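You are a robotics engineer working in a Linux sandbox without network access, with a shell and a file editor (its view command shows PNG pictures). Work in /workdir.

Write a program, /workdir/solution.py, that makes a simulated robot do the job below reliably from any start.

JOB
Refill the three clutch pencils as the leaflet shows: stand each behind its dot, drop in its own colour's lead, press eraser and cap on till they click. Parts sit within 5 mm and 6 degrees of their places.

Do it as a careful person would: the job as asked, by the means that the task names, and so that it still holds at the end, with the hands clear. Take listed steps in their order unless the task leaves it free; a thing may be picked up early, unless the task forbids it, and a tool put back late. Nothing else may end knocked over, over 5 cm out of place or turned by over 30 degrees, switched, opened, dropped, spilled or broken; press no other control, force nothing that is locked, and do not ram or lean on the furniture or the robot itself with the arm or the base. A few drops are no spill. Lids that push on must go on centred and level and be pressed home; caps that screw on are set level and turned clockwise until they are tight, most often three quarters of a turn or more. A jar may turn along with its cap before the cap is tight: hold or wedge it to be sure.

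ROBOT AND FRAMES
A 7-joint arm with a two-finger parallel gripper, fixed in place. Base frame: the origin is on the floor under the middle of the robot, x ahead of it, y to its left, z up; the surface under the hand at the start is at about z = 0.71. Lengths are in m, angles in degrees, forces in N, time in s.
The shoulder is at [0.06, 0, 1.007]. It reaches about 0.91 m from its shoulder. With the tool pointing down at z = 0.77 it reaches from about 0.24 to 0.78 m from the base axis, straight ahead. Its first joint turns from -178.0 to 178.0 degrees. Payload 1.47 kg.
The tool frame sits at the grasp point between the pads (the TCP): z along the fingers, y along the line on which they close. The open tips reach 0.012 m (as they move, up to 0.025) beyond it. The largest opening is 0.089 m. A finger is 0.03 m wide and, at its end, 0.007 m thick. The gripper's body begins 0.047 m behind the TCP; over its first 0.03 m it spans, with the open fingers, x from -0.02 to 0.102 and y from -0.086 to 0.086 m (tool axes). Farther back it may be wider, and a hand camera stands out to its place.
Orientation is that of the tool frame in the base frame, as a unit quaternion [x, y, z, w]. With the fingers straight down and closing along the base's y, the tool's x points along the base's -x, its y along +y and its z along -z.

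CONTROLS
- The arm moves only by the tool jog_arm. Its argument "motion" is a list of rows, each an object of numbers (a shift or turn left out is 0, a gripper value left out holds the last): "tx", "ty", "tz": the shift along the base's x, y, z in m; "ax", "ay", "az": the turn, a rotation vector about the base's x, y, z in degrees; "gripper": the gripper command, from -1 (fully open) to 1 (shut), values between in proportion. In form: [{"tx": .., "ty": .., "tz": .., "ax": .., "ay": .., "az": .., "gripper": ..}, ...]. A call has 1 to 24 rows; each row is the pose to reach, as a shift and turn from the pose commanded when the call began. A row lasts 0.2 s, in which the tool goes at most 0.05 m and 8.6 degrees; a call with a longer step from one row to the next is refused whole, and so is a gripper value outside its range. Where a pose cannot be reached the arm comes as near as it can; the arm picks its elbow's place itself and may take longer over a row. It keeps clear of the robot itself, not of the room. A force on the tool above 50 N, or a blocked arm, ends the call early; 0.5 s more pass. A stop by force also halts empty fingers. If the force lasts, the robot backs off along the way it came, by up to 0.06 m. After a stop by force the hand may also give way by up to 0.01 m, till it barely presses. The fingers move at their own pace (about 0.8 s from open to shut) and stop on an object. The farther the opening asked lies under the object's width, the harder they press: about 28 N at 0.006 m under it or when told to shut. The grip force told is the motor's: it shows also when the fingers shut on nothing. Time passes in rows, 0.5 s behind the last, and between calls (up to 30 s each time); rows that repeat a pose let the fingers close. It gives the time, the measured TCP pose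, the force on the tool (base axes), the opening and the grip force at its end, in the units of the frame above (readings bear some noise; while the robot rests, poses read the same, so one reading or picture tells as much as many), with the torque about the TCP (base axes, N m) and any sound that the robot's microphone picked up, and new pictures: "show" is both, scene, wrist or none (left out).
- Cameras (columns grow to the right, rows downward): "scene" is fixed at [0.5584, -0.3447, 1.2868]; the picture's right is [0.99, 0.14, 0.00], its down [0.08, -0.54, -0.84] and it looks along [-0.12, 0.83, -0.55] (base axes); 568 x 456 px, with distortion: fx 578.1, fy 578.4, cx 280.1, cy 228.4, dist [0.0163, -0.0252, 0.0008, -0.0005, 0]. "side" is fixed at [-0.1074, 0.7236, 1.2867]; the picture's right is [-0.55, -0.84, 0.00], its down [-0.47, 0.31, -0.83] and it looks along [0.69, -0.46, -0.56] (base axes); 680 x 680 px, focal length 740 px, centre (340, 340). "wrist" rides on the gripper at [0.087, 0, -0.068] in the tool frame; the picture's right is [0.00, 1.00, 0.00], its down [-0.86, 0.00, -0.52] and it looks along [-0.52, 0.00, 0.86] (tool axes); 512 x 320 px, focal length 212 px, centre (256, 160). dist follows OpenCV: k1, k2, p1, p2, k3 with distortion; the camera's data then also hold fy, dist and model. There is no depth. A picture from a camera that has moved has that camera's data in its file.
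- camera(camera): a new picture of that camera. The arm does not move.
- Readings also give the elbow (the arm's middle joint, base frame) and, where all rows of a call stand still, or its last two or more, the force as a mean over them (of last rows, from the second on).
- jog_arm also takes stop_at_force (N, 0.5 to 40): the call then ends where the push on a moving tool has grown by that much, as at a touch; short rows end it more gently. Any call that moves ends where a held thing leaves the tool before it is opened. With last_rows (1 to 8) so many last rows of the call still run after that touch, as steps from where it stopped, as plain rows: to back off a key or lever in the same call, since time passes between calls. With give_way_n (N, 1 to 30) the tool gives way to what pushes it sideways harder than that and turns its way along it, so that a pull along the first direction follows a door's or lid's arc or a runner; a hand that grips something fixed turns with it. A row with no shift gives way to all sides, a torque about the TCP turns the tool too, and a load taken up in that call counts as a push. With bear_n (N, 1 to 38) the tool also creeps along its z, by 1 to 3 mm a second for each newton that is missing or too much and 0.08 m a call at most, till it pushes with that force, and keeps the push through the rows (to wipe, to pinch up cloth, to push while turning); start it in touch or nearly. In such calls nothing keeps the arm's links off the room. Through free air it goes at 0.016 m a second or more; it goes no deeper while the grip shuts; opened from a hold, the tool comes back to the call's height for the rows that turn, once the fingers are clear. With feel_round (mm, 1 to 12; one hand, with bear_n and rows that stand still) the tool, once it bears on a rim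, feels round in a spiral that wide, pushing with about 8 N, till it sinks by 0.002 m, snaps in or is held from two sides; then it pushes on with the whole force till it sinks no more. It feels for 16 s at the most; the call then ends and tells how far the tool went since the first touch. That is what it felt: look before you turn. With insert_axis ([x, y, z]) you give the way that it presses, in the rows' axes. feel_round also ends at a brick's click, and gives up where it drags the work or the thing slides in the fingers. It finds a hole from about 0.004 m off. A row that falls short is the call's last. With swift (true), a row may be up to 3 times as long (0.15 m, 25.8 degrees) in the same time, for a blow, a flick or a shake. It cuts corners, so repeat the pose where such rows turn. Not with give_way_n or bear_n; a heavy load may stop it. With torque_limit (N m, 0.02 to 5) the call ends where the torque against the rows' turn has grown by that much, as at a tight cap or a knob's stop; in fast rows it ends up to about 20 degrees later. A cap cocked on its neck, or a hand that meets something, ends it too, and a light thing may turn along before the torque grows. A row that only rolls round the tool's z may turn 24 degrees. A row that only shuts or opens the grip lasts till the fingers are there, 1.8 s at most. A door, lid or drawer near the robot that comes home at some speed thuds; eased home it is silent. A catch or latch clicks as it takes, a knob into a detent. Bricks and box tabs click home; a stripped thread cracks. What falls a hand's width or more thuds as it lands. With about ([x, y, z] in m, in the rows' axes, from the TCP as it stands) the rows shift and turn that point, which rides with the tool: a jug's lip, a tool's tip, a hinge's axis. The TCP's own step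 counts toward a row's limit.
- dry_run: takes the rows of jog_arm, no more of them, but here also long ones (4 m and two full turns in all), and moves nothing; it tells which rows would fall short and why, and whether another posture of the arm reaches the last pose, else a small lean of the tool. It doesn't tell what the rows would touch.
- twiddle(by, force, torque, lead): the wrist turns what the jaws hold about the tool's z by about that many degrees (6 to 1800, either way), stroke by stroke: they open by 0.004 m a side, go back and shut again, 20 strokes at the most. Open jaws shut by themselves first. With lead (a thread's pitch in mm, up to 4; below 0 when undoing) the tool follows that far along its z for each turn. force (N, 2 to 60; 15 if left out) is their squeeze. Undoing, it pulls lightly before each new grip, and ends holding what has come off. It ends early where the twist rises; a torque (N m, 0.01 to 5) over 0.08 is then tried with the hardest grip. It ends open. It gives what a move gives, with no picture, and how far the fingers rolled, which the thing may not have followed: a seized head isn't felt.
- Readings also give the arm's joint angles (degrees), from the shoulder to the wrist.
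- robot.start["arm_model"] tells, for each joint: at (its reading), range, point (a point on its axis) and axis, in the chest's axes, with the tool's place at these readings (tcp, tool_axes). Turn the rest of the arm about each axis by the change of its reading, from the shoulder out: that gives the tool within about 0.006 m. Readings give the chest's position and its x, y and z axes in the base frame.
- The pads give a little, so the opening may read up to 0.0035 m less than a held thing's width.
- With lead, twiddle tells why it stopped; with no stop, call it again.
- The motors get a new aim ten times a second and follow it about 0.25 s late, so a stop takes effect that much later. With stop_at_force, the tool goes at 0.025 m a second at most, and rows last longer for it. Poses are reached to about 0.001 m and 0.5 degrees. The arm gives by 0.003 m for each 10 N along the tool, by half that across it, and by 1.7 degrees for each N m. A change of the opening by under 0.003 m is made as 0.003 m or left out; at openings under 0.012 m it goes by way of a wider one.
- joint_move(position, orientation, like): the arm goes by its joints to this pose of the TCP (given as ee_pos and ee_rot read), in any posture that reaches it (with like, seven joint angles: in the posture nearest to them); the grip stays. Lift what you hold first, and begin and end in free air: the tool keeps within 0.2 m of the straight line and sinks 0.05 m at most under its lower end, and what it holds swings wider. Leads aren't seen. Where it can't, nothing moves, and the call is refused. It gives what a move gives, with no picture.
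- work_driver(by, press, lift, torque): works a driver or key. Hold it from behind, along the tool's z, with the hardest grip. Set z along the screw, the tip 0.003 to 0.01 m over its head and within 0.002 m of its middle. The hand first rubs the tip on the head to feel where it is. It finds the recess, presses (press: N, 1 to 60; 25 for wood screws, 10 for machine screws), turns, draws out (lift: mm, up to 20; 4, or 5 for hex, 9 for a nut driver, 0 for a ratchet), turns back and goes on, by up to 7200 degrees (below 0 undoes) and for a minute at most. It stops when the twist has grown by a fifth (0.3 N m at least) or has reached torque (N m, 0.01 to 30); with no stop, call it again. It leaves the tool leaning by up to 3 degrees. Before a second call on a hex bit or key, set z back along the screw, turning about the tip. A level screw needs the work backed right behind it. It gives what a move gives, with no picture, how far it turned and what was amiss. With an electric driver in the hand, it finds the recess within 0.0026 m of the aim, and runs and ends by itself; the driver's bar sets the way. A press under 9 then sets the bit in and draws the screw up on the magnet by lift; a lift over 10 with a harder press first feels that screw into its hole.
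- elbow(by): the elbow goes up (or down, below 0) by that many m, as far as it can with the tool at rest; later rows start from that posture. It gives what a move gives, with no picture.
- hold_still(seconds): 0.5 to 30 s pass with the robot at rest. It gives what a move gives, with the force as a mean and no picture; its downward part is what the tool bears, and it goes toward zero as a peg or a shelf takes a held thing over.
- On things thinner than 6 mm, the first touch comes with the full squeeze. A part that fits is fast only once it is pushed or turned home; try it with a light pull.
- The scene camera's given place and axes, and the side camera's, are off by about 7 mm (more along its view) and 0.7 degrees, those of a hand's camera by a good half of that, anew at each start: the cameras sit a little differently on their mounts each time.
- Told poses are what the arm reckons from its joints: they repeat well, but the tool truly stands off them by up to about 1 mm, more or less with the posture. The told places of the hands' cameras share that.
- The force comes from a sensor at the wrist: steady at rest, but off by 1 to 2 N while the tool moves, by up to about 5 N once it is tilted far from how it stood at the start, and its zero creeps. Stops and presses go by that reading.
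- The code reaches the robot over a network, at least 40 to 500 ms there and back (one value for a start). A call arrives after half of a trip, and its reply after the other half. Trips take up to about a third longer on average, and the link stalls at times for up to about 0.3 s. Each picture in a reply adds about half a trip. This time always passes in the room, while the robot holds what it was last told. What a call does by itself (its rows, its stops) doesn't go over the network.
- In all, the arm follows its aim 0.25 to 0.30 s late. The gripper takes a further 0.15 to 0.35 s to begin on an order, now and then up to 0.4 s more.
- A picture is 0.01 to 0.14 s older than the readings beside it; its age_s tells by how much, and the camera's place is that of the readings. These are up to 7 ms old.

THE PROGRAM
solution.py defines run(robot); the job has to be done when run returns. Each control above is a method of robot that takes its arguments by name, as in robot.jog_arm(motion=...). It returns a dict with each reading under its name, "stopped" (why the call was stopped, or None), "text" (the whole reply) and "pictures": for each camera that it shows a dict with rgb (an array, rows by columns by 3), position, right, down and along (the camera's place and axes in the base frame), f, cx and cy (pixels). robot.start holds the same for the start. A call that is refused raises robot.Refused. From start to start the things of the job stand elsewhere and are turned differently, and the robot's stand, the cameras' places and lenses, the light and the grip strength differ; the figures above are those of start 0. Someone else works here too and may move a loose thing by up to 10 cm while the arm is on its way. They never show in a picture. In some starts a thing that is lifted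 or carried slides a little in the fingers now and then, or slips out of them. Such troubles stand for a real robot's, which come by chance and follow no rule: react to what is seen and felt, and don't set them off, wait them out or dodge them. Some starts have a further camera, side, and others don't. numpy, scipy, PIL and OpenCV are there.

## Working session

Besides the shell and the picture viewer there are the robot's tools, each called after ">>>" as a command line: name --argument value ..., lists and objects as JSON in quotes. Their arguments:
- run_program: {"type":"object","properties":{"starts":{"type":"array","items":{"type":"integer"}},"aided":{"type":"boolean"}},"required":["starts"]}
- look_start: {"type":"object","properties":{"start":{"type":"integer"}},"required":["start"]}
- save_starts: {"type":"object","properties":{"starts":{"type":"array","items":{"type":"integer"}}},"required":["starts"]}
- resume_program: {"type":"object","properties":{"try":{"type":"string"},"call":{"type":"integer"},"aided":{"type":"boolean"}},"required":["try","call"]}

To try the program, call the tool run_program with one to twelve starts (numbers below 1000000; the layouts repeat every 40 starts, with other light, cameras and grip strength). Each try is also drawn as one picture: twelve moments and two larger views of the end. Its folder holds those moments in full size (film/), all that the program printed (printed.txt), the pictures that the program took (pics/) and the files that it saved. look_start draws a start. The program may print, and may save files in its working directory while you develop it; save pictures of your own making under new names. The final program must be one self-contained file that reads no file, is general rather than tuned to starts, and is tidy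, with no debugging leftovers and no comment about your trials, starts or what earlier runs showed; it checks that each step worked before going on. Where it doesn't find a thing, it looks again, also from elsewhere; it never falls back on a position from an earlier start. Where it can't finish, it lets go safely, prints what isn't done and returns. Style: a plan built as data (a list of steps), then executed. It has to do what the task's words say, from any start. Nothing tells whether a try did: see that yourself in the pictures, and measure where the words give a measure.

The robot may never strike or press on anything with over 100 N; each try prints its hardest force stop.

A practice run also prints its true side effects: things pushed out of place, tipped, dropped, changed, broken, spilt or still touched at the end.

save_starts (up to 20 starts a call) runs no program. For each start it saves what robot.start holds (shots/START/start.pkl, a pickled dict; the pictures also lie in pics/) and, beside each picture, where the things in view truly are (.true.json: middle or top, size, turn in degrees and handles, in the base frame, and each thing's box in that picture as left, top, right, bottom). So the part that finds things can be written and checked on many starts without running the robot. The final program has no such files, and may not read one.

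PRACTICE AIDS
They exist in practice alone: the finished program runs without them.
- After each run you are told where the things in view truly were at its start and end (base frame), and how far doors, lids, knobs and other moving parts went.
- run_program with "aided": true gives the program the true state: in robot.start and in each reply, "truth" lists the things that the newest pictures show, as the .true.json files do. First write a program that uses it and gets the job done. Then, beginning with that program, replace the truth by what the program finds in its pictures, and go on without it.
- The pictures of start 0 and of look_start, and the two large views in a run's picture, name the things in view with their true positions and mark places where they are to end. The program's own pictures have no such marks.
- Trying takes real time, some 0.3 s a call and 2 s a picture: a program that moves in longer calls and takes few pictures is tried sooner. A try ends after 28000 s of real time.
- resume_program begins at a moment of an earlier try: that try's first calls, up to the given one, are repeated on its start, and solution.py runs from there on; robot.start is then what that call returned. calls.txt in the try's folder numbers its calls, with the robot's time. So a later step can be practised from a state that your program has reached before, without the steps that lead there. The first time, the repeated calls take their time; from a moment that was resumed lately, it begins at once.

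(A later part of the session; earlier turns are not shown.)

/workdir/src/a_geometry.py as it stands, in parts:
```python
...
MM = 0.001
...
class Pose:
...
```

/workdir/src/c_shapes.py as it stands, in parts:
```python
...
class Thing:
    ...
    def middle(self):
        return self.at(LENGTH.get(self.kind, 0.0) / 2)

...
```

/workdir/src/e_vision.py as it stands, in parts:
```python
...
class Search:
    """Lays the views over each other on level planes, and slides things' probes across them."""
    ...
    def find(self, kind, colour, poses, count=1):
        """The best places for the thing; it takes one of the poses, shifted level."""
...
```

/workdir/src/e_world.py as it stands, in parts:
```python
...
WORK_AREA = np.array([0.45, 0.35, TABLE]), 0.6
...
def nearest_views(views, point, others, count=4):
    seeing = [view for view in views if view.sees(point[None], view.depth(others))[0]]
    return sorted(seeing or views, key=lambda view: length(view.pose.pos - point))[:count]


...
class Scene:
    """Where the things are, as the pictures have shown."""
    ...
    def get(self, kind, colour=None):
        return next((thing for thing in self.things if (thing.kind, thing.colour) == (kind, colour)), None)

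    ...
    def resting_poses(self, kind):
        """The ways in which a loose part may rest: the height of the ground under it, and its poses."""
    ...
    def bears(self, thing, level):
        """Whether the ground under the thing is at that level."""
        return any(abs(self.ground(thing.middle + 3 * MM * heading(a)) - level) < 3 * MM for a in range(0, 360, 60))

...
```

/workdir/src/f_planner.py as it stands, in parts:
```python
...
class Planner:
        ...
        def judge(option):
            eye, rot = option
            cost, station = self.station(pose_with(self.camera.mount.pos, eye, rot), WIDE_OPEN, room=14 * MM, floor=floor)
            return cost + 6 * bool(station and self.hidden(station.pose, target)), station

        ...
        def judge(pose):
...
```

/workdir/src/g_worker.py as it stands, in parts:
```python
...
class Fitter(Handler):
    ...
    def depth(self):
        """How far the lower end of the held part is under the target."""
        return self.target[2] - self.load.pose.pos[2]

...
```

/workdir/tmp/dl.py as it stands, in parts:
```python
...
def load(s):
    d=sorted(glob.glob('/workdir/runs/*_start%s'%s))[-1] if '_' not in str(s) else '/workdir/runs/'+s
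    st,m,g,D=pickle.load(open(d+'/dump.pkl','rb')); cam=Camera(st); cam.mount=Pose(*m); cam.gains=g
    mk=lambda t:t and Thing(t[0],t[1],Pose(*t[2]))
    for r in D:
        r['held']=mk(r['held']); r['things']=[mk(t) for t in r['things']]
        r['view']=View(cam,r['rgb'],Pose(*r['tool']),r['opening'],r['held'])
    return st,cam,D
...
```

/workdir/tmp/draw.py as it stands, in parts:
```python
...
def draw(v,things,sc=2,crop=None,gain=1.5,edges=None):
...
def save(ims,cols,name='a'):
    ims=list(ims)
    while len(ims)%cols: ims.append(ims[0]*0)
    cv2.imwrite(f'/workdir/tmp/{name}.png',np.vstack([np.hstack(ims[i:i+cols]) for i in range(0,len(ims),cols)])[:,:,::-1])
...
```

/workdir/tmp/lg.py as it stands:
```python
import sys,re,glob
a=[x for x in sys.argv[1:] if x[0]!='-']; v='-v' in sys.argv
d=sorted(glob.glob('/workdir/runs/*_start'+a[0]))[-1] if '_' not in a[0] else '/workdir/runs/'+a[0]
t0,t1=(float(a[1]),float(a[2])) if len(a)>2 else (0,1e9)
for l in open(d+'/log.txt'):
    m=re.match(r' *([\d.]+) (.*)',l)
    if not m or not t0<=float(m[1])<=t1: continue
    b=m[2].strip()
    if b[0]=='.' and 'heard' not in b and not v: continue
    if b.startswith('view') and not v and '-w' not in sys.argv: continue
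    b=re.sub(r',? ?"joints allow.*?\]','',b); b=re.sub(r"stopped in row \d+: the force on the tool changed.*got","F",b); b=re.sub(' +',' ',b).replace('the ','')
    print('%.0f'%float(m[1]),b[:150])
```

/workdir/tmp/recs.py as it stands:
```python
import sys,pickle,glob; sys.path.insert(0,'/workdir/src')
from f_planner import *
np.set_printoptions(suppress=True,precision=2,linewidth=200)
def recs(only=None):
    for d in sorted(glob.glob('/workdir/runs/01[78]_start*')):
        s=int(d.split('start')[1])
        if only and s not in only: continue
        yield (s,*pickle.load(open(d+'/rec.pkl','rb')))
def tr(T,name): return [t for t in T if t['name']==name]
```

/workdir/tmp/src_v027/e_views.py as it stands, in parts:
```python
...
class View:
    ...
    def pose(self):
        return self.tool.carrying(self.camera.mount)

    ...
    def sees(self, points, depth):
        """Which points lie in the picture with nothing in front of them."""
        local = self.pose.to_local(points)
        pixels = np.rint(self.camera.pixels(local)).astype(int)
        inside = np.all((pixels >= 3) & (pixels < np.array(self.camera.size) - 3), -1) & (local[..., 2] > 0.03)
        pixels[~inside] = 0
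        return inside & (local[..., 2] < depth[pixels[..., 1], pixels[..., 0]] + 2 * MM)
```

```bash
cd /workdir && sed -n 330,604p src/g_worker.py; cat src/h_plan.py; cat build.py; cat src/devlog.py
```

```text
            fitting = self.planner.fitting_grasp(part, seat, ignore)
            station = fitting or self.planner.spare_grasp(part)
            log("  grasp", part, station and ("fitting" if fitting else "spare", "lean %.0f" % upright_lean(part.posed(station.pose.seeing(part.pose))), round(station.opening * 1000), station.posture.round()))  # dev
            if station:
                return part, station, bool(fitting)
        raise Missing(f"no {colour or 'further'} {kind} is to be seen where the fingers can take it")

    def fetch(self, kind, colour, seat, ignore):
        """Takes a part so that it can be set in at the seat."""
        for _ in range(3):
            part, station, fitting = self.choose(kind, colour, seat, ignore)
            self.pick(part, station)
            if fitting and abs(self.held.axis[1]) < 0.5:
                return
            self.park()
        raise Trouble(f"{part} can't be taken the right way round")


# --------------------------------------------------------------------------- putting the pencils together

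@dataclass
class Joint:
    """How a part goes in: from what depth on it has entered, how deep it is taken, and how far off it still enters."""
    entered: float
    depth: float
    play: float


JOINTS = {"pencil": Joint(15 * MM, 44 * MM, 2.5 * MM), "lead": Joint(10 * MM, 38 * MM, 2 * MM),
          "eraser": Joint(3.5 * MM, 6 * MM, 1.2 * MM), "cap": Joint(6 * MM, 24 * MM, 1.5 * MM)}
# Where to try for the opening, in steps of the play: toward the camera, which sees depth worst, and across.
TRIES = ((0, 0), (1, 0), (-1, 0), (0, 1), (0, -1), (2, 0), (-2, 0), (1.3, 1.3), (-1.3, -1.3), (1.3, -1.3), (-1.3, 1.3))
PRESSES = (5, 10, 17, 25, 33, 40)
# A held part's ends tell most about its pose; its width, a doubtful sign of its distance, counts in a second round.
HOLD_TRUSTS = ((0.003, 0.3), (1.0, 1.0))


class Fitter(Handler):
    """Brings parts into their places."""

    def __init__(self, robot):
        super().__init__(robot)
        self.pencils, self.target, self.stand_in_doubt = {}, None, False

    def mouth(self, kind, hole):
        """The middle of the opening that a part of the kind goes into; for a cap, of the eraser's top."""
        if kind == "pencil":
            return self.scene.on_stand(hole)
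        return self.pencils[hole].top + UP * (kind == "cap") * (LENGTH["eraser"] - JOINTS["eraser"].depth)

    def seat(self, kind, hole):
        return self.mouth(kind, hole) - UP * JOINTS[kind].depth

    def stack(self, hole):
        """The parts that are already in or on the pencil's place."""
        return [thing for thing in self.scene.fitted if length((thing.middle - self.scene.on_stand(hole))[:2]) < 0.02]

    def find_stand_again(self):
        """Sets the pose of the stand, and of all that is in it, by new pictures."""
        old = self.scene.get("stand")
        if not self.scene.find_fixture("stand", self.sweep(self.SWEEPS[0]) + self.look_round(old.pose.pos)):
            raise Trouble("the stand isn't to be seen")
        stand = self.scene.get("stand")
        stand.pose = fit(stand, self.look_round(stand.pose.pos, 45), [], ON_TABLE, (4, 3, 2))[0].pose
        log("  stand moved", (stand.pose.pos - old.pose.pos) * 1000)  # dev
        for thing in self.scene.fitted:
            thing.pose = stand.pose.carrying(old.pose.seeing(thing.pose))
        self.stand_in_doubt = False

    def hovers(self, station, mouth):
        """A pose over the opening, two for pictures beside that, and whether these show the opening past the hand."""
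        _, aside, ahead = station.pose.rot.T
        points, blank, blind = np.array([mouth, mouth - UP * 0.015]), np.zeros(self.camera.rays.shape), None
        for back, height in product((0, 0.03, 0.06, 0.1), (0.012, 0.02, 0.03, 0.045, 0.07)):
            over = station.pose.shifted(UP * (JOINTS[self.held.kind].depth + height))
            sides = [over.shifted(way * 0.022 * aside - back * ahead) for way in (1, -1)]
            if all(self.planner.room(pose, self.cloud) > 2 * MM and self.planner.reaches(pose) for pose in sides + [over]):
                views = [View(self.camera, blank, side, self.arm.opening, self.held) for side in sides]
                if all(view.sees(points, view.depth([])).all() for view in views):
                    log("  hover", back * 1000, height * 1000)  # dev
                    return over, sides, True
                blind = blind or (over, sides, False)
        return blind or self.give_up(station, "the hand has no room over the opening")

    def settle_hold(self, views, trust):
        """Sets the pose of the held part, which may have slid between the pads, by the views."""
        held = Thing(self.held.kind, self.held.colour or "any", self.held.pose)
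        pads = held.at(((0, 0, 0.02) - held.pose.pos) @ held.axis)
        frame = np.column_stack([np.cross((0, 1, 0), held.axis), (0, 1, 0), held.axis])
        near, share = fit(held, [view.from_tool() for view in views], [], Slack((0.7, 0.4, 2), (0.4, 2, 0), frame),
                          (12, 8, 5, 3, 2), pads, trust)
        log("  in hand", share, "tip", (near.pose.pos - held.pose.pos) @ frame * 1000, "lean", upright_lean(near) - upright_lean(held))  # dev
        if share > 0.3:
            self.held = self.held.posed(near.pose)

    def aim(self, station, hole, trust):
        """Goes over the opening; sets the pose of the held part and the target under it by pictures from either side."""
        self.target, views = self.mouth(self.held.kind, hole), []
        over, sides, shown = self.hovers(station, self.target)
        self.travel(station)
        for side in sides:
            self.lower(station, side)
            views.append(self.shoot())
        self.settle_hold(views, trust)
        if shown:
            base = self.scene.get("stand") if self.held.kind == "pencil" else self.pencils[hole]
            near, share = fit(base, views, self.scene.without(base), STANDING, pivot=base.at(0.022))
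            shift = near.pose.to_world(base.pose.to_local(self.target)) - self.target
            log("  base", share, "moved", shift * 1000, "off hole", (self.target + shift - self.scene.on_stand(hole)) * 1000)  # dev
            if share < 0.2 or length(shift) > 6 * MM:
                self.stand_in_doubt = True
                raise Trouble(f"{base} isn't where it was")
            self.target = self.target + shift * (share > 0.45)
        self.lower(station, over)

    def depth(self):
        """How far the lower end of the held part is under the target."""
        return self.target[2] - self.load.pose.pos[2]

    def at_depth(self, depth):
        return self.arm.pose.shifted(UP * (self.depth() - depth))

    def tap(self, station):
        """Feels for the opening with the lower end of the held part; tells whether that has gone in."""
        joint, side = JOINTS[self.held.kind], bearing(np.cross(station.pose.rot[:, 1], -UP))
        rot, clear, clicks = hand_axes(side, upright_lean(self.held)), 3 * MM + joint.play, self.arm.clicks
        for toward, aside in TRIES:
            spot = self.target + joint.play * (toward * heading(side) + aside * heading(side + 90))
            pose = pose_with(self.held.pose.pos, spot, rot)
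            self.move(pose.shifted(UP * clear), 0.004, 4)
            self.move(pose.shifted(UP * -(joint.entered + 2 * MM)), MM, 2.5)
            log("  tap", toward, aside, "depth", self.depth() * 1000, "off", (self.load.pose.pos - spot)[:2] * 1000)  # dev
            if self.depth() > joint.entered or self.arm.clicks > clicks:
                return True
            clear = max(clear, 3 * MM - self.depth())
            self.move(self.at_depth(-clear), 0.004)
        return False

    def enter(self, hole):
        """Brings the lower end of the held part into its opening."""
        rounds = list(HOLD_TRUSTS)
        for _ in range(8):
            station = rounds and self.planner.setting(self.held, self.seat(self.held.kind, hole), self.stack(hole))[1]
            if not station:
                break
            log("  setting", station.posture.round(), "side %.0f" % bearing(np.cross(station.pose.rot[:, 1], -UP)))  # dev
            try:
                self.aim(station, hole, rounds[0])
            except Blocked:
                log("  blocked:", sys.exc_info()[1])  # dev
                continue
            if self.tap(station):
                return
            self.planner.shunned.append(station.pose)
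            rounds.pop(0)
        if not rounds:
            self.stand_in_doubt = True
            self.held = self.held.reversed() if self.held.kind == "cap" else self.held
        raise Trouble(f"{self.held} doesn't go in")

    def put_in(self, kind, colour, hole, finish):
        """Fetches a part, enters it, finishes the stroke and lets go.

        A part that slips out over its opening may have landed in it, and is left to the step's own check; a lead, which
        can't be seen in there, only if it had already entered.
        """
        if self.stand_in_doubt:
            self.find_stand_again()
        self.fetch(kind, colour, self.seat(kind, hole), self.stack(hole))
        try:
            self.go_low(self.planner.line_toward(self.scene.get("stand"), self.arm.pose))
            self.enter(hole)
            finish()
            part = self.load
            log("  released at depth", self.depth() * 1000)  # dev
        except Slipped as slip:
            part, off = slip.part, slip.part.pose.pos - self.mouth(kind, hole)
            if length(off[:2]) > 0.012 or (kind == "lead" and off[2] > -MM):
                raise
            print(slip)
        self.open(2 * RADIUS[kind] + 12 * MM)
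        return part

    def press(self, home, clicks):
        """Pushes ever harder toward the pose till there has been a further click, or nothing is under the hand."""
        for force in PRESSES:
            if self.arm.clicks > clicks or not self.move(home.shifted(UP * -(5 + 0.4 * force) * MM), MM, force):
                break
            log("  press", force, (self.arm.pose.pos - home.pos) * 1000)  # dev

    def push_from_above(self, part, clicks):
        """Feels for the part's top with the shut fingertips, and presses on it."""
        poses = [(0.0, pose_with((0, 0, fingertip(0)), part.top, hand_axes(side, 0))) for side in range(0, 360, 15)]
        stack = [thing for thing in self.scene.things if thing.distance(part.top[None]) < 0.015]
        station = cheapest(poses, lambda pose: self.planner.station(pose, 0.0, None, stack))[1]
        if not station:
            raise Trouble("the fingers have no room to press")
        self.travel(station)
        self.open(0.0)
        if not self.move(station.pose.shifted(UP * -2 * MM), 1.5 * MM, 2.5):
            self.last_seen[part.kind, part.colour] = part.middle
            raise Trouble(f"{part} isn't on the pencil")
        self.press(station.pose, clicks)

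    def seen_in_place(self, part, views):
        """The part as the views show it about where it should stand, or None."""
        near, merit = match(part, views, self.scene.without(part), STANDING, pivot=part.at(0.022))
        log("  in place?", part, merit, (near.top - part.top) * 1000)  # dev
        return near if merit > 0.4 else None


class Worker(Fitter):
    """Does the steps of the plan."""

    def add(self, part):
        self.scene.things.append(part)
        self.scene.fitted.append(part)

    def look_at_top(self, part):
        return self.look(part.top, 0.17, ((130, 40), (-130, 40))) or self.look_round(part.top)

    def stand_pencil(self, kind, hole):
        def finish():
            self.move(self.at_depth(JOINTS[kind].depth - 4 * MM), 0.003, 5)
            self.move(self.arm.pose.shifted(UP * -0.008), MM, 3)

        self.put_in(kind, self.scene.dots[hole], hole, finish)
        pencil = Thing(kind, self.scene.dots[hole], Pose(self.seat(kind, hole), np.eye(3)))
        self.scene.things.append(pencil)
        views = self.look_at_top(pencil)
        self.scene.forget(pencil)
        self.pencils[hole] = self.seen_in_place(pencil, views)
        if not self.pencils[hole]:
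            raise Trouble(f"{pencil} doesn't stand in its hole")
        self.add(self.pencils[hole])

    def drop_lead(self, kind, hole):
        lead = self.put_in(kind, self.scene.dots[hole], hole, lambda: self.move(self.at_depth(JOINTS[kind].depth), 0.002, 3))
        self.move(self.arm.pose.shifted(UP * 0.02), 0.01)
        left = likeness(lead, [self.shoot()], self.scene.things)
        log("  lead left", left)  # dev
        if left > 0.5:
            raise Trouble(f"{lead} sticks out of its pencil")

    def press_on(self, kind, hole):
        colour, clicks = self.scene.dots[hole] if kind == "cap" else None, self.arm.clicks
        self.put_in(kind, colour, hole, lambda: self.press(self.at_depth(JOINTS[kind].depth), clicks))
        part = Thing(kind, colour, Pose(self.seat(kind, hole), np.eye(3)))
        if self.arm.clicks == clicks:
            self.push_from_above(part, clicks)
        if self.arm.clicks == clicks:
            raise Trouble(f"{part} doesn't click")
        self.add(part)

    def look_over(self):
        caps = [thing for thing in self.scene.fitted if thing.kind == "cap"]
        views = [view for cap in caps[:1] for view in self.look_at_top(cap)]
        for cap in caps:
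            if not self.seen_in_place(cap, views) and not self.seen_in_place(cap, self.look_at_top(cap)):
                raise Trouble(f"{cap} isn't to be seen on its pencil")

    def tidy_up(self):
        """Lays down what the hand holds, if need be right under it, and takes the hand clear."""
        for _ in range(4):
            try:
                if self.held:
                    self.park()
            except Trouble:
                log("  tidy:", sys.exc_info()[1])  # dev
                continue
        if self.held:
            self.arm.move(self.arm.pose.shifted(UP * -0.3), 0.005, 3)
            self.last_seen[self.held.kind, self.held.colour] = self.load.middle
            self.open(self.arm.opening + 0.01)
        self.rise()
from g_worker import *


# --------------------------------------------------------------------------- the plan

@dataclass
class Step:
    text: str
    action: object
    kind: str = None
    hole: int = None


# The middle hole comes first, while the hand has room on both sides of it.
HOLES = {1: "middle", 0: "left", 2: "right"}
STAGES = (("stand the {} pencil behind its dot", Worker.stand_pencil, "pencil"),
          ("drop the lead into the {} pencil", Worker.drop_lead, "lead"),
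          ("press an eraser into the {} pencil", Worker.press_on, "eraser"),
          ("press the cap onto the {} pencil", Worker.press_on, "cap"))
PLAN = [Step("find the things", Worker.survey),
        *(Step(text.format(name), action, kind, hole) for text, action, kind in STAGES for hole, name in HOLES.items()),
        Step("look the pencils over", Worker.look_over)]
ATTEMPTS = 6


def attempt(worker, step):
    """Does a step, again if need be; tells whether it worked."""
    worker.planner.shunned = []
    for _ in range(ATTEMPTS):
        log("STEP", step.text, "cpu %.0f" % time.process_time())  # dev
        try:
            step.action(worker, *((step.kind, step.hole) if step.kind else ()))
            return True
        except Trouble as trouble:
            print(f"{step.text}: {trouble}")
            log("TROUBLE", trouble)  # dev
            worker.tidy_up()
            if isinstance(trouble, Missing):
                break
    return False


def run(robot):
    worker, undone = Worker(robot), []
    try:  # dev
        execute(worker, undone)  # dev
    finally:  # dev
        log("END cpu %.0f" % time.process_time()); save_dump(robot.start, worker.camera)  # dev
def execute(worker, undone):  # dev
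    for step in PLAN:
        if any(failed.hole in (None, step.hole) for failed in undone) or not attempt(worker, step):
            undone.append(step)
    worker.tidy_up()
    print("Not done: " + "; ".join(step.text for step in undone) if undone else "All three pencils are refilled.")
import re,sys,glob
dev='dev' in sys.argv
out=[open('/workdir/src/0_doc.txt').read()]
if dev: out.append("import sys; sys.path.insert(0,'/workdir/src')\n")
for f in sorted(glob.glob('/workdir/src/[a-z]_*.py'),key=lambda f:(f.split('/')[-1][0],['e_views.py','e_vision.py','e_world.py'].index(f.split('/')[-1]) if '/e_' in f else 0)):
    for l in open(f):
        if re.match(r'from [a-z]_\w+ import \*',l) or (not dev and l.rstrip().endswith('# dev')): continue
        out.append(l)
s=re.sub(r'\n{4,}','\n\n\n',''.join(out))
compile(s,'solution.py','exec')
open('/workdir/solution.py','w').write(s); print(len(s.splitlines()),'lines')
import sys,time,pickle,os
import numpy as np
np.set_printoptions(suppress=True,precision=1,linewidth=200)
_F=[None]; NOW=[0.0]; DUMP=[]; CALLS=[-1]; TRUTH=[None]
def log(*a):
    if _F[0] is None: _F[0]=open('log.txt' if '/runs/' in os.getcwd() else '/dev/null','w')
    print('%6.1f'%NOW[0],*['%.2f'%x if isinstance(x,(float,np.floating)) else x for x in a],file=_F[0],flush=True)
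    if os.environ.get('V'): print(*a)
def log_reply(r):
    NOW[0]=r['time']; CALLS[0]+=1; TRUTH[0]=r.get('truth')
    odd={k:v for k,v in r.items() if v is not None and k not in ('time','ee_pos','ee_rot','force','moment','opening','gripper_force','joint angles','elbow','chest position','chest axes','text','pictures','arm_model','truth','mean force','stops so far',"joints allow a turn about the tool's z of")}
    st=odd.pop('stopped',None)
    if st and 'by as much as was asked' not in st: odd['stopped']=st[:70]
    log('      !' if odd else '      .',CALLS[0],odd or '','STOP' if st else '','F',np.array(r['force']),'p',np.array(r['ee_pos'])*1000,'op %.1f'%(r['opening']*1000))
def dump(tag,view,things,held=None):
    DUMP.append(dict(tag=tag,truth=TRUTH[0],time=NOW[0],rgb=view.raw,tool=T(view.tool),opening=view.opening,things=[(t.kind,t.colour,T(t.pose)) for t in things],held=held and (held.kind,held.colour,T(held.pose))))
    log('    view',len(DUMP)-1,tag,'call',CALLS[0])
def save_dump(start,camera):
    if '/runs/' in os.getcwd(): pickle.dump((start,T(camera.mount),camera.gains,DUMP),open('dump.pkl','wb'))
def T(p): return (p.pos,p.rot)

DROP={('pencil','pink'):(0,0.06,-0.06),('pencil','green'):(1,0.03,0.02),('lead','blue'):(0,-0.05,0.03),('lead','green'):(1,0.03,0.03),('cap','pink'):(1,0,0),('eraser',None):(1,0,0)}
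def dev_drop(w,when):
    if TRUTH[0] is not None and w.held and DROP.get((w.held.kind,w.held.colour),[9])[0]==when:
        _,x,y=DROP.pop((w.held.kind,w.held.colour)); log('DEVDROP',w.held)
        if x: w.arm.move(w.arm.pose.shifted(np.array([x,y,0])))
        w.arm.grip(0.03); w.arm.grip(0.0); w.check_hold()
```

```bash
cd /workdir; ls runs | tail -15; python3 tmp/lg.py 193 | grep -n -E "search|loose|examine|STEP|TROUBLE" | tail -50
```

```text
029_start133
029_start134
029_start135
029_start136
030_start133
031_start127
031_start128
031_start129
031_start130
031_start137
031_start138
031_start139
031_start163
031_start165
031_start193
1:0 STEP find things cpu 0
3:71 loose pencil pink 0.78 [354. 558. 739.] z-0
4:71 loose pencil blue 0.75 [396. 581. 739.] z-0
5:71 loose pencil green 0.70 [312. 535. 739.] z-0
6:71 loose cap pink 0.87 [619. 228. 738.] z1 0.31 [506. 492. 774.] z0 0.45 [134. 925. 718.] z-0
7:71 loose cap blue 0.61 [586. 261. 736.] z1
8:71 loose cap green 0.73 [555. 292. 737.] z1
9:71 loose eraser None 0.71 [653. 204. 715.] z0 0.62 [701. 340. 715.] z0 0.39 [623. 363. 726.] z-0 0.40 [655. 329. 726.] z0 0.40 [148. 198. 715.] z0
10:71 STEP stand middle pencil behind its dot cpu 12
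21:148 STEP stand left pencil behind its dot cpu 13
33:221 STEP stand right pencil behind its dot cpu 14
46:287 STEP drop lead into middle pencil cpu 15
58:332 STEP drop lead into left pencil cpu 16
70:379 STEP drop lead into right pencil cpu 16
82:424 STEP press an eraser into middle pencil cpu 17
83:449 examine eraser 0.77 [652.6 204.9 715.4] yaw -169 z 0.01 rw 0.00
86:464 TROUBLE eraser isn't where it was
87:467 STEP press an eraser into middle pencil cpu 18
88:489 examine eraser 0.80 [700. 340.2 715.3] yaw 82 z 0.01 rw 0.00
96:561 examine eraser 0.79 [689.7 156.3 715.2] yaw -137 z -0.02 rw 0.00
110:611 STEP press an eraser into left pencil cpu 22
111:641 examine eraser 0.18 [148. 198.5 714.7] yaw -176 z 0.00 rw 0.00
112:641 search eraser None 0
119:679 loose eraser None 0.61 [358. 129. 715.] z0 0.45 [382. 119. 715.] z0 0.34 [ 60. 578. 715.] z0 0.41 [533. 75. 715.] z0 0.36 [499. 79. 715.] z0 0.34 [514
120:710 examine eraser 0.09 [358. 129.3 714.7] yaw -24 z 0.00 rw 0.00
121:735 examine eraser 0.08 [381.6 119.4 714.7] yaw 148 z 0.00 rw 0.00
122:761 examine eraser 0.19 [533. 75. 714.7] yaw -31 z 0.00 rw 0.00
123:761 search eraser None 1
126:852 loose eraser None 0.70 [636. 104. 716.] z0
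127:882 examine eraser 0.80 [636. 105.3 715.8] yaw 160 z -0.00 rw 0.00
141:936 STEP press an eraser into right pencil cpu 65
142:936 search eraser None 0
143:956 loose eraser None 0.52 [692. 297. 726.] z-0 0.41 [660. 328. 726.] z0 0.36 [ 57. 511. 715.] z0 0.39 [625. 357. 726.] z-0 0.39 [585. 255. 726.] z-0
144:978 examine eraser 0.22 [692.2 297.2 725.7] yaw -165 z -0.00 rw 0.00
145:1005 examine eraser 0.22 [660. 328.4 725.8] yaw -149 z 0.00 rw 0.00
146:1005 search eraser None 1
149:1097 loose eraser None
150:1097 search eraser None 2
155:1174 loose eraser None 0.39 [1034. 202. 715.] z0 0.36 [980. 258. 715.] z-0 0.58 [729. 298. 715.] z-0
156:1199 examine eraser 0.74 [732. 300.7 718.9] yaw -112 z -1.00 rw 0.00
164:1268 examine eraser 0.84 [712.6 113.2 715.3] yaw -81 z -0.03 rw 0.00
177:1318 STEP press cap onto middle pencil cpu 78
178:1342 examine blue cap 0.63 [587. 260.1 736.5] yaw 8 z 1.00 rw 0.50
193:1390 STEP press cap onto left pencil cpu 79
194:1416 examine pink cap 0.89 [618.9 228.3 736.5] yaw 103 z 1.00 rw 0.50
209:1467 STEP press cap onto right pencil cpu 80
210:1492 examine green cap 0.83 [555.7 292.2 736.3] yaw 71 z 1.00 rw 0.50
225:1540 STEP look pencils over cpu 81
```

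```bash
cd /workdir && cat tmp/dl.py tmp/lg.py tmp/rv.py tmp/ed.py; ls tmp | head -100
```

```text
import sys,glob,pickle; sys.path.insert(0,'/workdir/tmp'); sys.path.insert(0,'/workdir/src')
from draw import *
from h_plan import *
np.set_printoptions(suppress=True,precision=1,linewidth=200)
def load(s):
    d=sorted(glob.glob('/workdir/runs/*_start%s'%s))[-1] if '_' not in str(s) else '/workdir/runs/'+s
    st,m,g,D=pickle.load(open(d+'/dump.pkl','rb')); cam=Camera(st); cam.mount=Pose(*m); cam.gains=g
    mk=lambda t:t and Thing(t[0],t[1],Pose(*t[2]))
    for r in D:
        r['held']=mk(r['held']); r['things']=[mk(t) for t in r['things']]
        r['view']=View(cam,r['rgb'],Pose(*r['tool']),r['opening'],r['held'])
    return st,cam,D
NAME={'pencil':'clutch pencil','lead':'colour lead','eraser':'eraser plug','cap':'push cap'}
def truth(r,t):
    C=[x for x in r['truth'] or [] if x['name']==NAME[t.kind]]
    return min(C,key=lambda x:length(x['centre']-t.middle)) if C else None
import sys,re,glob
a=[x for x in sys.argv[1:] if x[0]!='-']; v='-v' in sys.argv
d=sorted(glob.glob('/workdir/runs/*_start'+a[0]))[-1] if '_' not in a[0] else '/workdir/runs/'+a[0]
t0,t1=(float(a[1]),float(a[2])) if len(a)>2 else (0,1e9)
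for l in open(d+'/log.txt'):
    m=re.match(r' *([\d.]+) (.*)',l)
    if not m or not t0<=float(m[1])<=t1: continue
    b=m[2].strip()
    if b[0]=='.' and 'heard' not in b and not v: continue
    if b.startswith('view') and not v and '-w' not in sys.argv: continue
    b=re.sub(r',? ?"joints allow.*?\]','',b); b=re.sub(r"stopped in row \d+: the force on the tool changed.*got","F",b); b=re.sub(' +',' ',b).replace('the ','')
    print('%.0f'%float(m[1]),b[:150])
import sys,glob,re
for s in sys.argv[1:]:
    d=sorted(glob.glob('/workdir/runs/*_start'+s))[-1]; L=open(d+'/log.txt').read().splitlines()
    taps=[];out=[];step='';low=[]
    for l in L:
        w=l.split()
        if 'STEP' in l: step=' '.join(w[2:-2]); step=next((k for k in('lead','eraser','cap','stand') if k in step),'')[:1]; taps.append([step,0])
        if ' tap ' in l: taps[-1][1]+=1
        if 'low way' in l: low.append(w[-1][:3])
        if any(k in l for k in('TROUBLE','blocked','no view','blind','short by','tidy','passed its limit')): out.append(' '.join(w)[:70])
    print(s,'taps',' '.join(k+str(n) for k,n in taps if k),'| low',*low,'|',' ; '.join(out)[:500])
def sub(f,a,b,n=1):
    s=open('/workdir/src/'+f).read(); assert s.count(a)==n or (n==0 and a in s),(f,a,s.count(a)); open('/workdir/src/'+f,'w').write(s.replace(a,b))
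def between(f,a,b,new):
    s=open('/workdir/src/'+f).read(); i=s.index(a); j=s.index(b,i) if b else len(s); open('/workdir/src/'+f,'w').write(s[:i]+new+s[j:])
G='g_worker.py'
a.png
b.png
cal.pkl
cal1.py
cal2.py
cap2.py
cap3.py
cap4.py
cap5.py
capS.pkl
capset.py
cls.py
cover.py
dl.py
draw.py
e.png
e1.py
e2.py
e3.py
e4.py
e5.py
e6.py
ed.py
ers.py
found.pkl
hand1.py
lay0.png
lay1.png
layouts.py
leaf.py
leaf2.py
lg.py
lg.sh
lw.py
mont.py
ov.py
overlay.py
overview.py
p.png
p1.py
p2.py
p3.py
p4.py
p5.py
p6.py
pic.py
prof.py
recs.py
recview.py
rv.py
show.py
slides.py
src_v027
src_v1
t.py
t113.py
t113b.py
t123.py
t125.py
v1.py
v2.py
v3.py
v4.py
v5.py
v6.py
viz.py
```

```bash
cd /workdir && cat tmp/draw.py | head -40; cat > tmp/t193.py <<'E'
from dl import *
st,cam,D=load('193')
for lo,hi in((642,680),(762,853),(937,957),(1006,1098),(1098,1175)):
    R=[r for r in D if lo<r['time']<=hi]
    print('---',lo,len(R))
    sc=Scene(); sc.things=R[-1]['things']; sc.table=sc.get('stand').pose.pos[2]
    views=[r['view'] for r in R]
    print([ (t.kind,(t.middle*1000).round()) for t in sc.things if t.kind in('eraser',)])
    search=Search(views,sc.things,*WORK_AREA,2*MM,('leaflet','stand'))
    for level,poses in sc.resting_poses('eraser'):
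        f=search.find('eraser',None,poses,12)
        print('%.0f'%(level*1000),len(poses),' '.join('%.2f%s(%.0f,%.0f)'%(s,'' if sc.bears(t,level) else 'x',*t.middle[:2]*1000) for s,t in f))
    e=Thing('eraser',None,Pose(np.array([.732,.3007,sc.table+.016]),np.diag([-1.,1,-1])))
    print('sees',[int(v.sees(e.middle[None],v.depth(sc.things))[0]) for v in views])
    print('judge',sc.judge([e],nearest_views(views,e.middle,sc.things),sc.things)[0])
E
cd tmp && time python3 t193.py
```

```text
import sys; sys.path.insert(0,'/workdir/src'); sys.path.insert(0,'/workdir/tmp')
from recs import *
def draw(v,things,sc=2,crop=None,gain=1.5,edges=None):
    im=cv2.resize((v.rgb*gain).clip(0,255).astype(np.uint8),None,fx=sc,fy=sc,interpolation=cv2.INTER_CUBIC)
    P=lambda uv:np.rint(((uv+.5)*sc-.5)*16).astype(np.int32)
    for t in things:
        for pc in t.pieces:
            X=t.pose.to_world(pc.corners)
            if v.pose.to_local(X)[:,2].min()<.02: continue
            uv=v.project(X)
            if len(X)<=8:
                for i in range(len(X)):
                    for j in range(i):
                        if ((np.abs(pc.corners[[i,j]]@pc.planes[:,:3].T+pc.planes[:,3])<1e-6).all(0)).sum()>=2: cv2.line(im,tuple(map(int,P(uv[i]))),tuple(map(int,P(uv[j]))),(255,255,0),1,cv2.LINE_AA,4)
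            else: cv2.polylines(im,[P(cv2.convexHull(uv.astype(np.float32))[:,0])],True,(0,255,255) if pc is not t.pieces[0] else (255,40,40),1,cv2.LINE_AA,4)
    for e,t in edges or []:
        uv=v.project(t.pose.to_world(e.points)); uv=uv-e.normals*e.misses(t.pose,v.pose)[:,None]
        for p,w in zip(uv,e.weights): cv2.circle(im,tuple(map(int,P(p))),16,(int(255*(1-w)),int(255*w),0),-1,cv2.LINE_AA,4)
    if crop is not None:
        c,r=crop; c=np.rint((v.project(c)+.5)*sc).astype(int).clip(0,[im.shape[1],im.shape[0]]); im=cv2.copyMakeBorder(im,r,r,r,r,0)[c[1]:c[1]+2*r,c[0]:c[0]+2*r].copy()
    return im
def save(ims,cols,name='a'):
    ims=list(ims)
    while len(ims)%cols: ims.append(ims[0]*0)
    cv2.imwrite(f'/workdir/tmp/{name}.png',np.vstack([np.hstack(ims[i:i+cols]) for i in range(0,len(ims),cols)])[:,:,::-1])
def mkviews(cam,L): return [(tag,View(cam,r['pictures']['wrist']['rgb'],tool_pose(r),r['opening'])) for tag,r in L]
--- 642 2
[('eraser', array([486., 447., 850.]))]
711 9 0.62(358,128) 0.57(384,122) 0.56(58,578) 0.46(534,74) 0.45(498,78) 0.42(72,524) 0.38(40,562) 0.37(510,74) 0.37(116,498) 0.36(128,488) 0.36(84,514) 0.36(60,554)
722 9 0.63x(348,132) 0.63x(374,124) 0.59x(62,562) 0.47x(518,78) 0.46x(484,82) 0.42x(360,130) 0.40x(78,508) 0.38x(44,546) 0.37x(496,80) 0.37x(122,482) 0.36x(12,544) 0.36x(90,498)
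717 9 0.66x(354,130) 0.64x(380,122) 0.57x(60,570) 0.48x(526,76) 0.48x(492,80) 0.39x(72,518) 0.38x(368,128) 0.38x(42,554) 0.37x(112,494) 0.36x(62,548) 0.36x(8,556) 0.35x(504,76)
711 1 0.59(64,568) 0.40(376,118) 0.37(62,550) 0.32(350,134) 0.30(70,520) 0.28(526,80) 0.26(86,502) 0.23(16,544) 0.23(-6,556) 0.23(38,540) 0.23(6,552) 0.23(134,474)
sees [0, 0]
judge 0.0
--- 762 15
[('eraser', array([486., 447., 850.]))]
711 9 0.71(636,104) 0.67(-6,-6) 0.67(-126,112) 0.65(-10,100) 0.63(-50,50) 0.61(-112,106) 0.60(4,4) 0.59(2,102) 0.52(-38,56) 0.50(14,14) 0.48(-100,100) 0.45(14,104)
722 9 0.67x(22,106) 0.64x(-88,104) 0.64x(18,24) 0.60x(-72,98) 0.50x(38,108) 0.46x(-60,92) 0.43x(30,32) 0.42x(-22,68) 0.39x(8,14) 0.39x(-100,108) 0.38x(-48,88) 0.38x(108,-2)
717 9 0.67x(6,8) 0.67x(8,106) 0.66x(-108,106) 0.60x(-90,102) 0.60x(18,22) 0.58x(20,104) 0.57x(634,106) 0.48x(-38,58) 0.47x(32,106) 0.46x(-70,94) 0.45x(-4,104) 0.43x(276,780)
711 1 0.45(16,20) 0.40(-94,106) 0.37(10,344) 0.34(630,108) 0.32(26,28) 0.30(730,298) 0.30(6,12) 0.29(270,766) 0.29(-20,92) 0.27(-2,2) 0.27(324,756) 0.27(-24,66)
sees [1, 0, 1, 0, 1, 1, 1, 0, 0, 0, 1, 1, 0, 0, 0]
judge 0.5430605554514203
--- 937 3
[('eraser', array([486., 447., 850.])), ('eraser', array([520., 483., 850.]))]
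711 9 0.49(54,508) 0.43(1030,194) 0.38(716,364) 0.37(996,274) 0.37(1014,288) 0.36(1030,298) 0.36(62,494) 0.35(172,410) 0.35(198,406) 0.35(184,408) 0.34(972,248) 0.34(210,404)
722 9 0.61(688,294) 0.50x(74,480) 0.50(658,326) 0.49x(1006,184) 0.43(626,358) 0.43(582,254) 0.39x(84,466) 0.38x(1012,286) 0.38x(1026,210) 0.38x(1018,198) 0.38x(988,268) 0.38x(972,258)
717 9 0.49x(62,496) 0.45x(1020,192) 0.41x(710,352) 0.38x(1026,296) 0.38x(1000,276) 0.38x(1016,288) 0.38x(1028,204) 0.38x(984,266) 0.38x(72,482) 0.36x(962,238) 0.36x(198,396) 0.36x(186,398)
711 1 0.40(724,350) 0.40(1020,198) 0.36(710,350) 0.36(70,490) 0.30(678,364) 0.29(1010,190) 0.28(988,272) 0.26(74,478) 0.26(716,362) 0.25(670,378) 0.24(718,338) 0.24(976,258)
sees [0, 0, 0]
judge 0.37617790883508834
--- 1006 15
[('eraser', array([486., 447., 850.])), ('eraser', array([520., 483., 850.]))]
711 9 0.68(-34,58) 0.68(-4,-6) 0.63(-6,100) 0.63(30,130) 0.61(6,4) 0.61(-18,62) 0.60(52,130) 0.59(14,104) 0.52(16,14) 0.48(18,132) 0.46(-18,102) 0.45(-2,68)
722 9 0.68x(28,106) 0.68x(-4,72) 0.67x(64,136) 0.66x(18,20) 0.64x(28,30) 0.61x(10,78) 0.60x(76,138) 0.53x(38,40) 0.50x(44,108) 0.49x(22,84) 0.46x(52,138) 0.44x(16,108)
717 9 0.68x(8,8) 0.67x(46,136) 0.67x(-18,64) 0.66x(10,106) 0.61x(-4,70) 0.61x(60,134) 0.60x(22,104) 0.59x(20,20) 0.49x(34,106) 0.46x(16,78) 0.44x(30,28) 0.44x(730,302)
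711 1 0.48(-14,70) 0.44(12,16) 0.44(22,24) 0.38(8,338) 0.38(0,76) 0.37(18,108) 0.36(286,4) 0.36(54,138) 0.35(280,26) 0.35(2,6) 0.35(732,300) 0.34(290,-12)
sees [1, 0, 1, 1, 1, 1, 1, 0, 0, 0, 0, 0, 0, 1, 1]
judge 0.6628699970078897
--- 1098 16
[('eraser', array([486., 447., 850.])), ('eraser', array([520., 483., 850.]))]
711 9 0.67(976,616) 0.46(980,258) 0.45(730,300) 0.42(1032,204) 0.41(106,52) 0.38(264,82) 0.37(272,70) 0.35(274,-234) 0.35(70,152) 0.34(86,110) 0.34(992,272) 0.34(276,54)
722 9 0.70x(964,598) 0.52x(1024,208) 0.47x(288,-218) 0.47x(130,76) 0.38x(282,64) 0.38x(270,84) 0.37x(298,-208) 0.37x(730,298) 0.37x(284,52) 0.35x(98,164) 0.35x(122,98) 0.34x(88,180)
717 9 0.69x(970,606) 0.52x(1030,206) 0.47x(278,-230) 0.45x(730,298) 0.44x(118,64) 0.43x(276,782) 0.38x(266,84) 0.38x(278,66) 0.38x(280,-72) 0.38x(280,-50) 0.35x(280,54) 0.35x(84,158)
711 1 0.56(1028,204) 0.37(732,298) 0.35(282,58) 0.33(282,-40) 0.32(282,-54) 0.32(282,-72) 0.31(264,90) 0.29(282,42) 0.29(276,70) 0.29(1032,222) 0.28(974,256) 0.28(1012,218)
sees [1, 1, 1, 0, 1, 1, 1, 0, 0, 0, 0, 0, 0, 1, 1, 1]
judge 0.6330373034806294
real	0m5.970s
user	0m6.317s
sys	0m0.626s
```

View /workdir/start0/pics/000_scene.png

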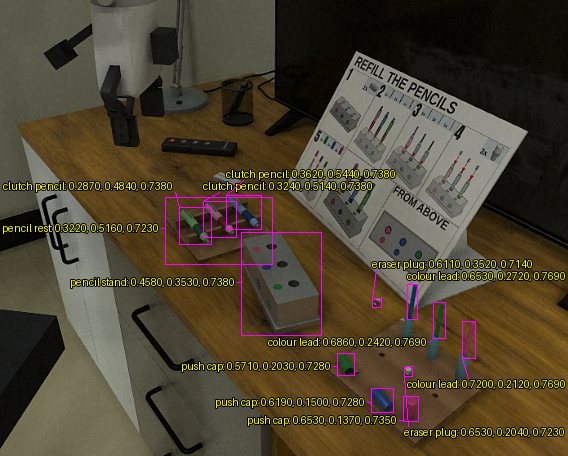

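```bash
cd /workdir/tmp && cat > t193b.py <<'E'
from dl import *
st,cam,D=load('193')
R=[r for r in D if 1006<r['time']<=1098]
save([draw(r['view'],[],1,gain=1.0) for r in R[:9]],3)
E
python3 t193b.py
```

```text
(no output)
```

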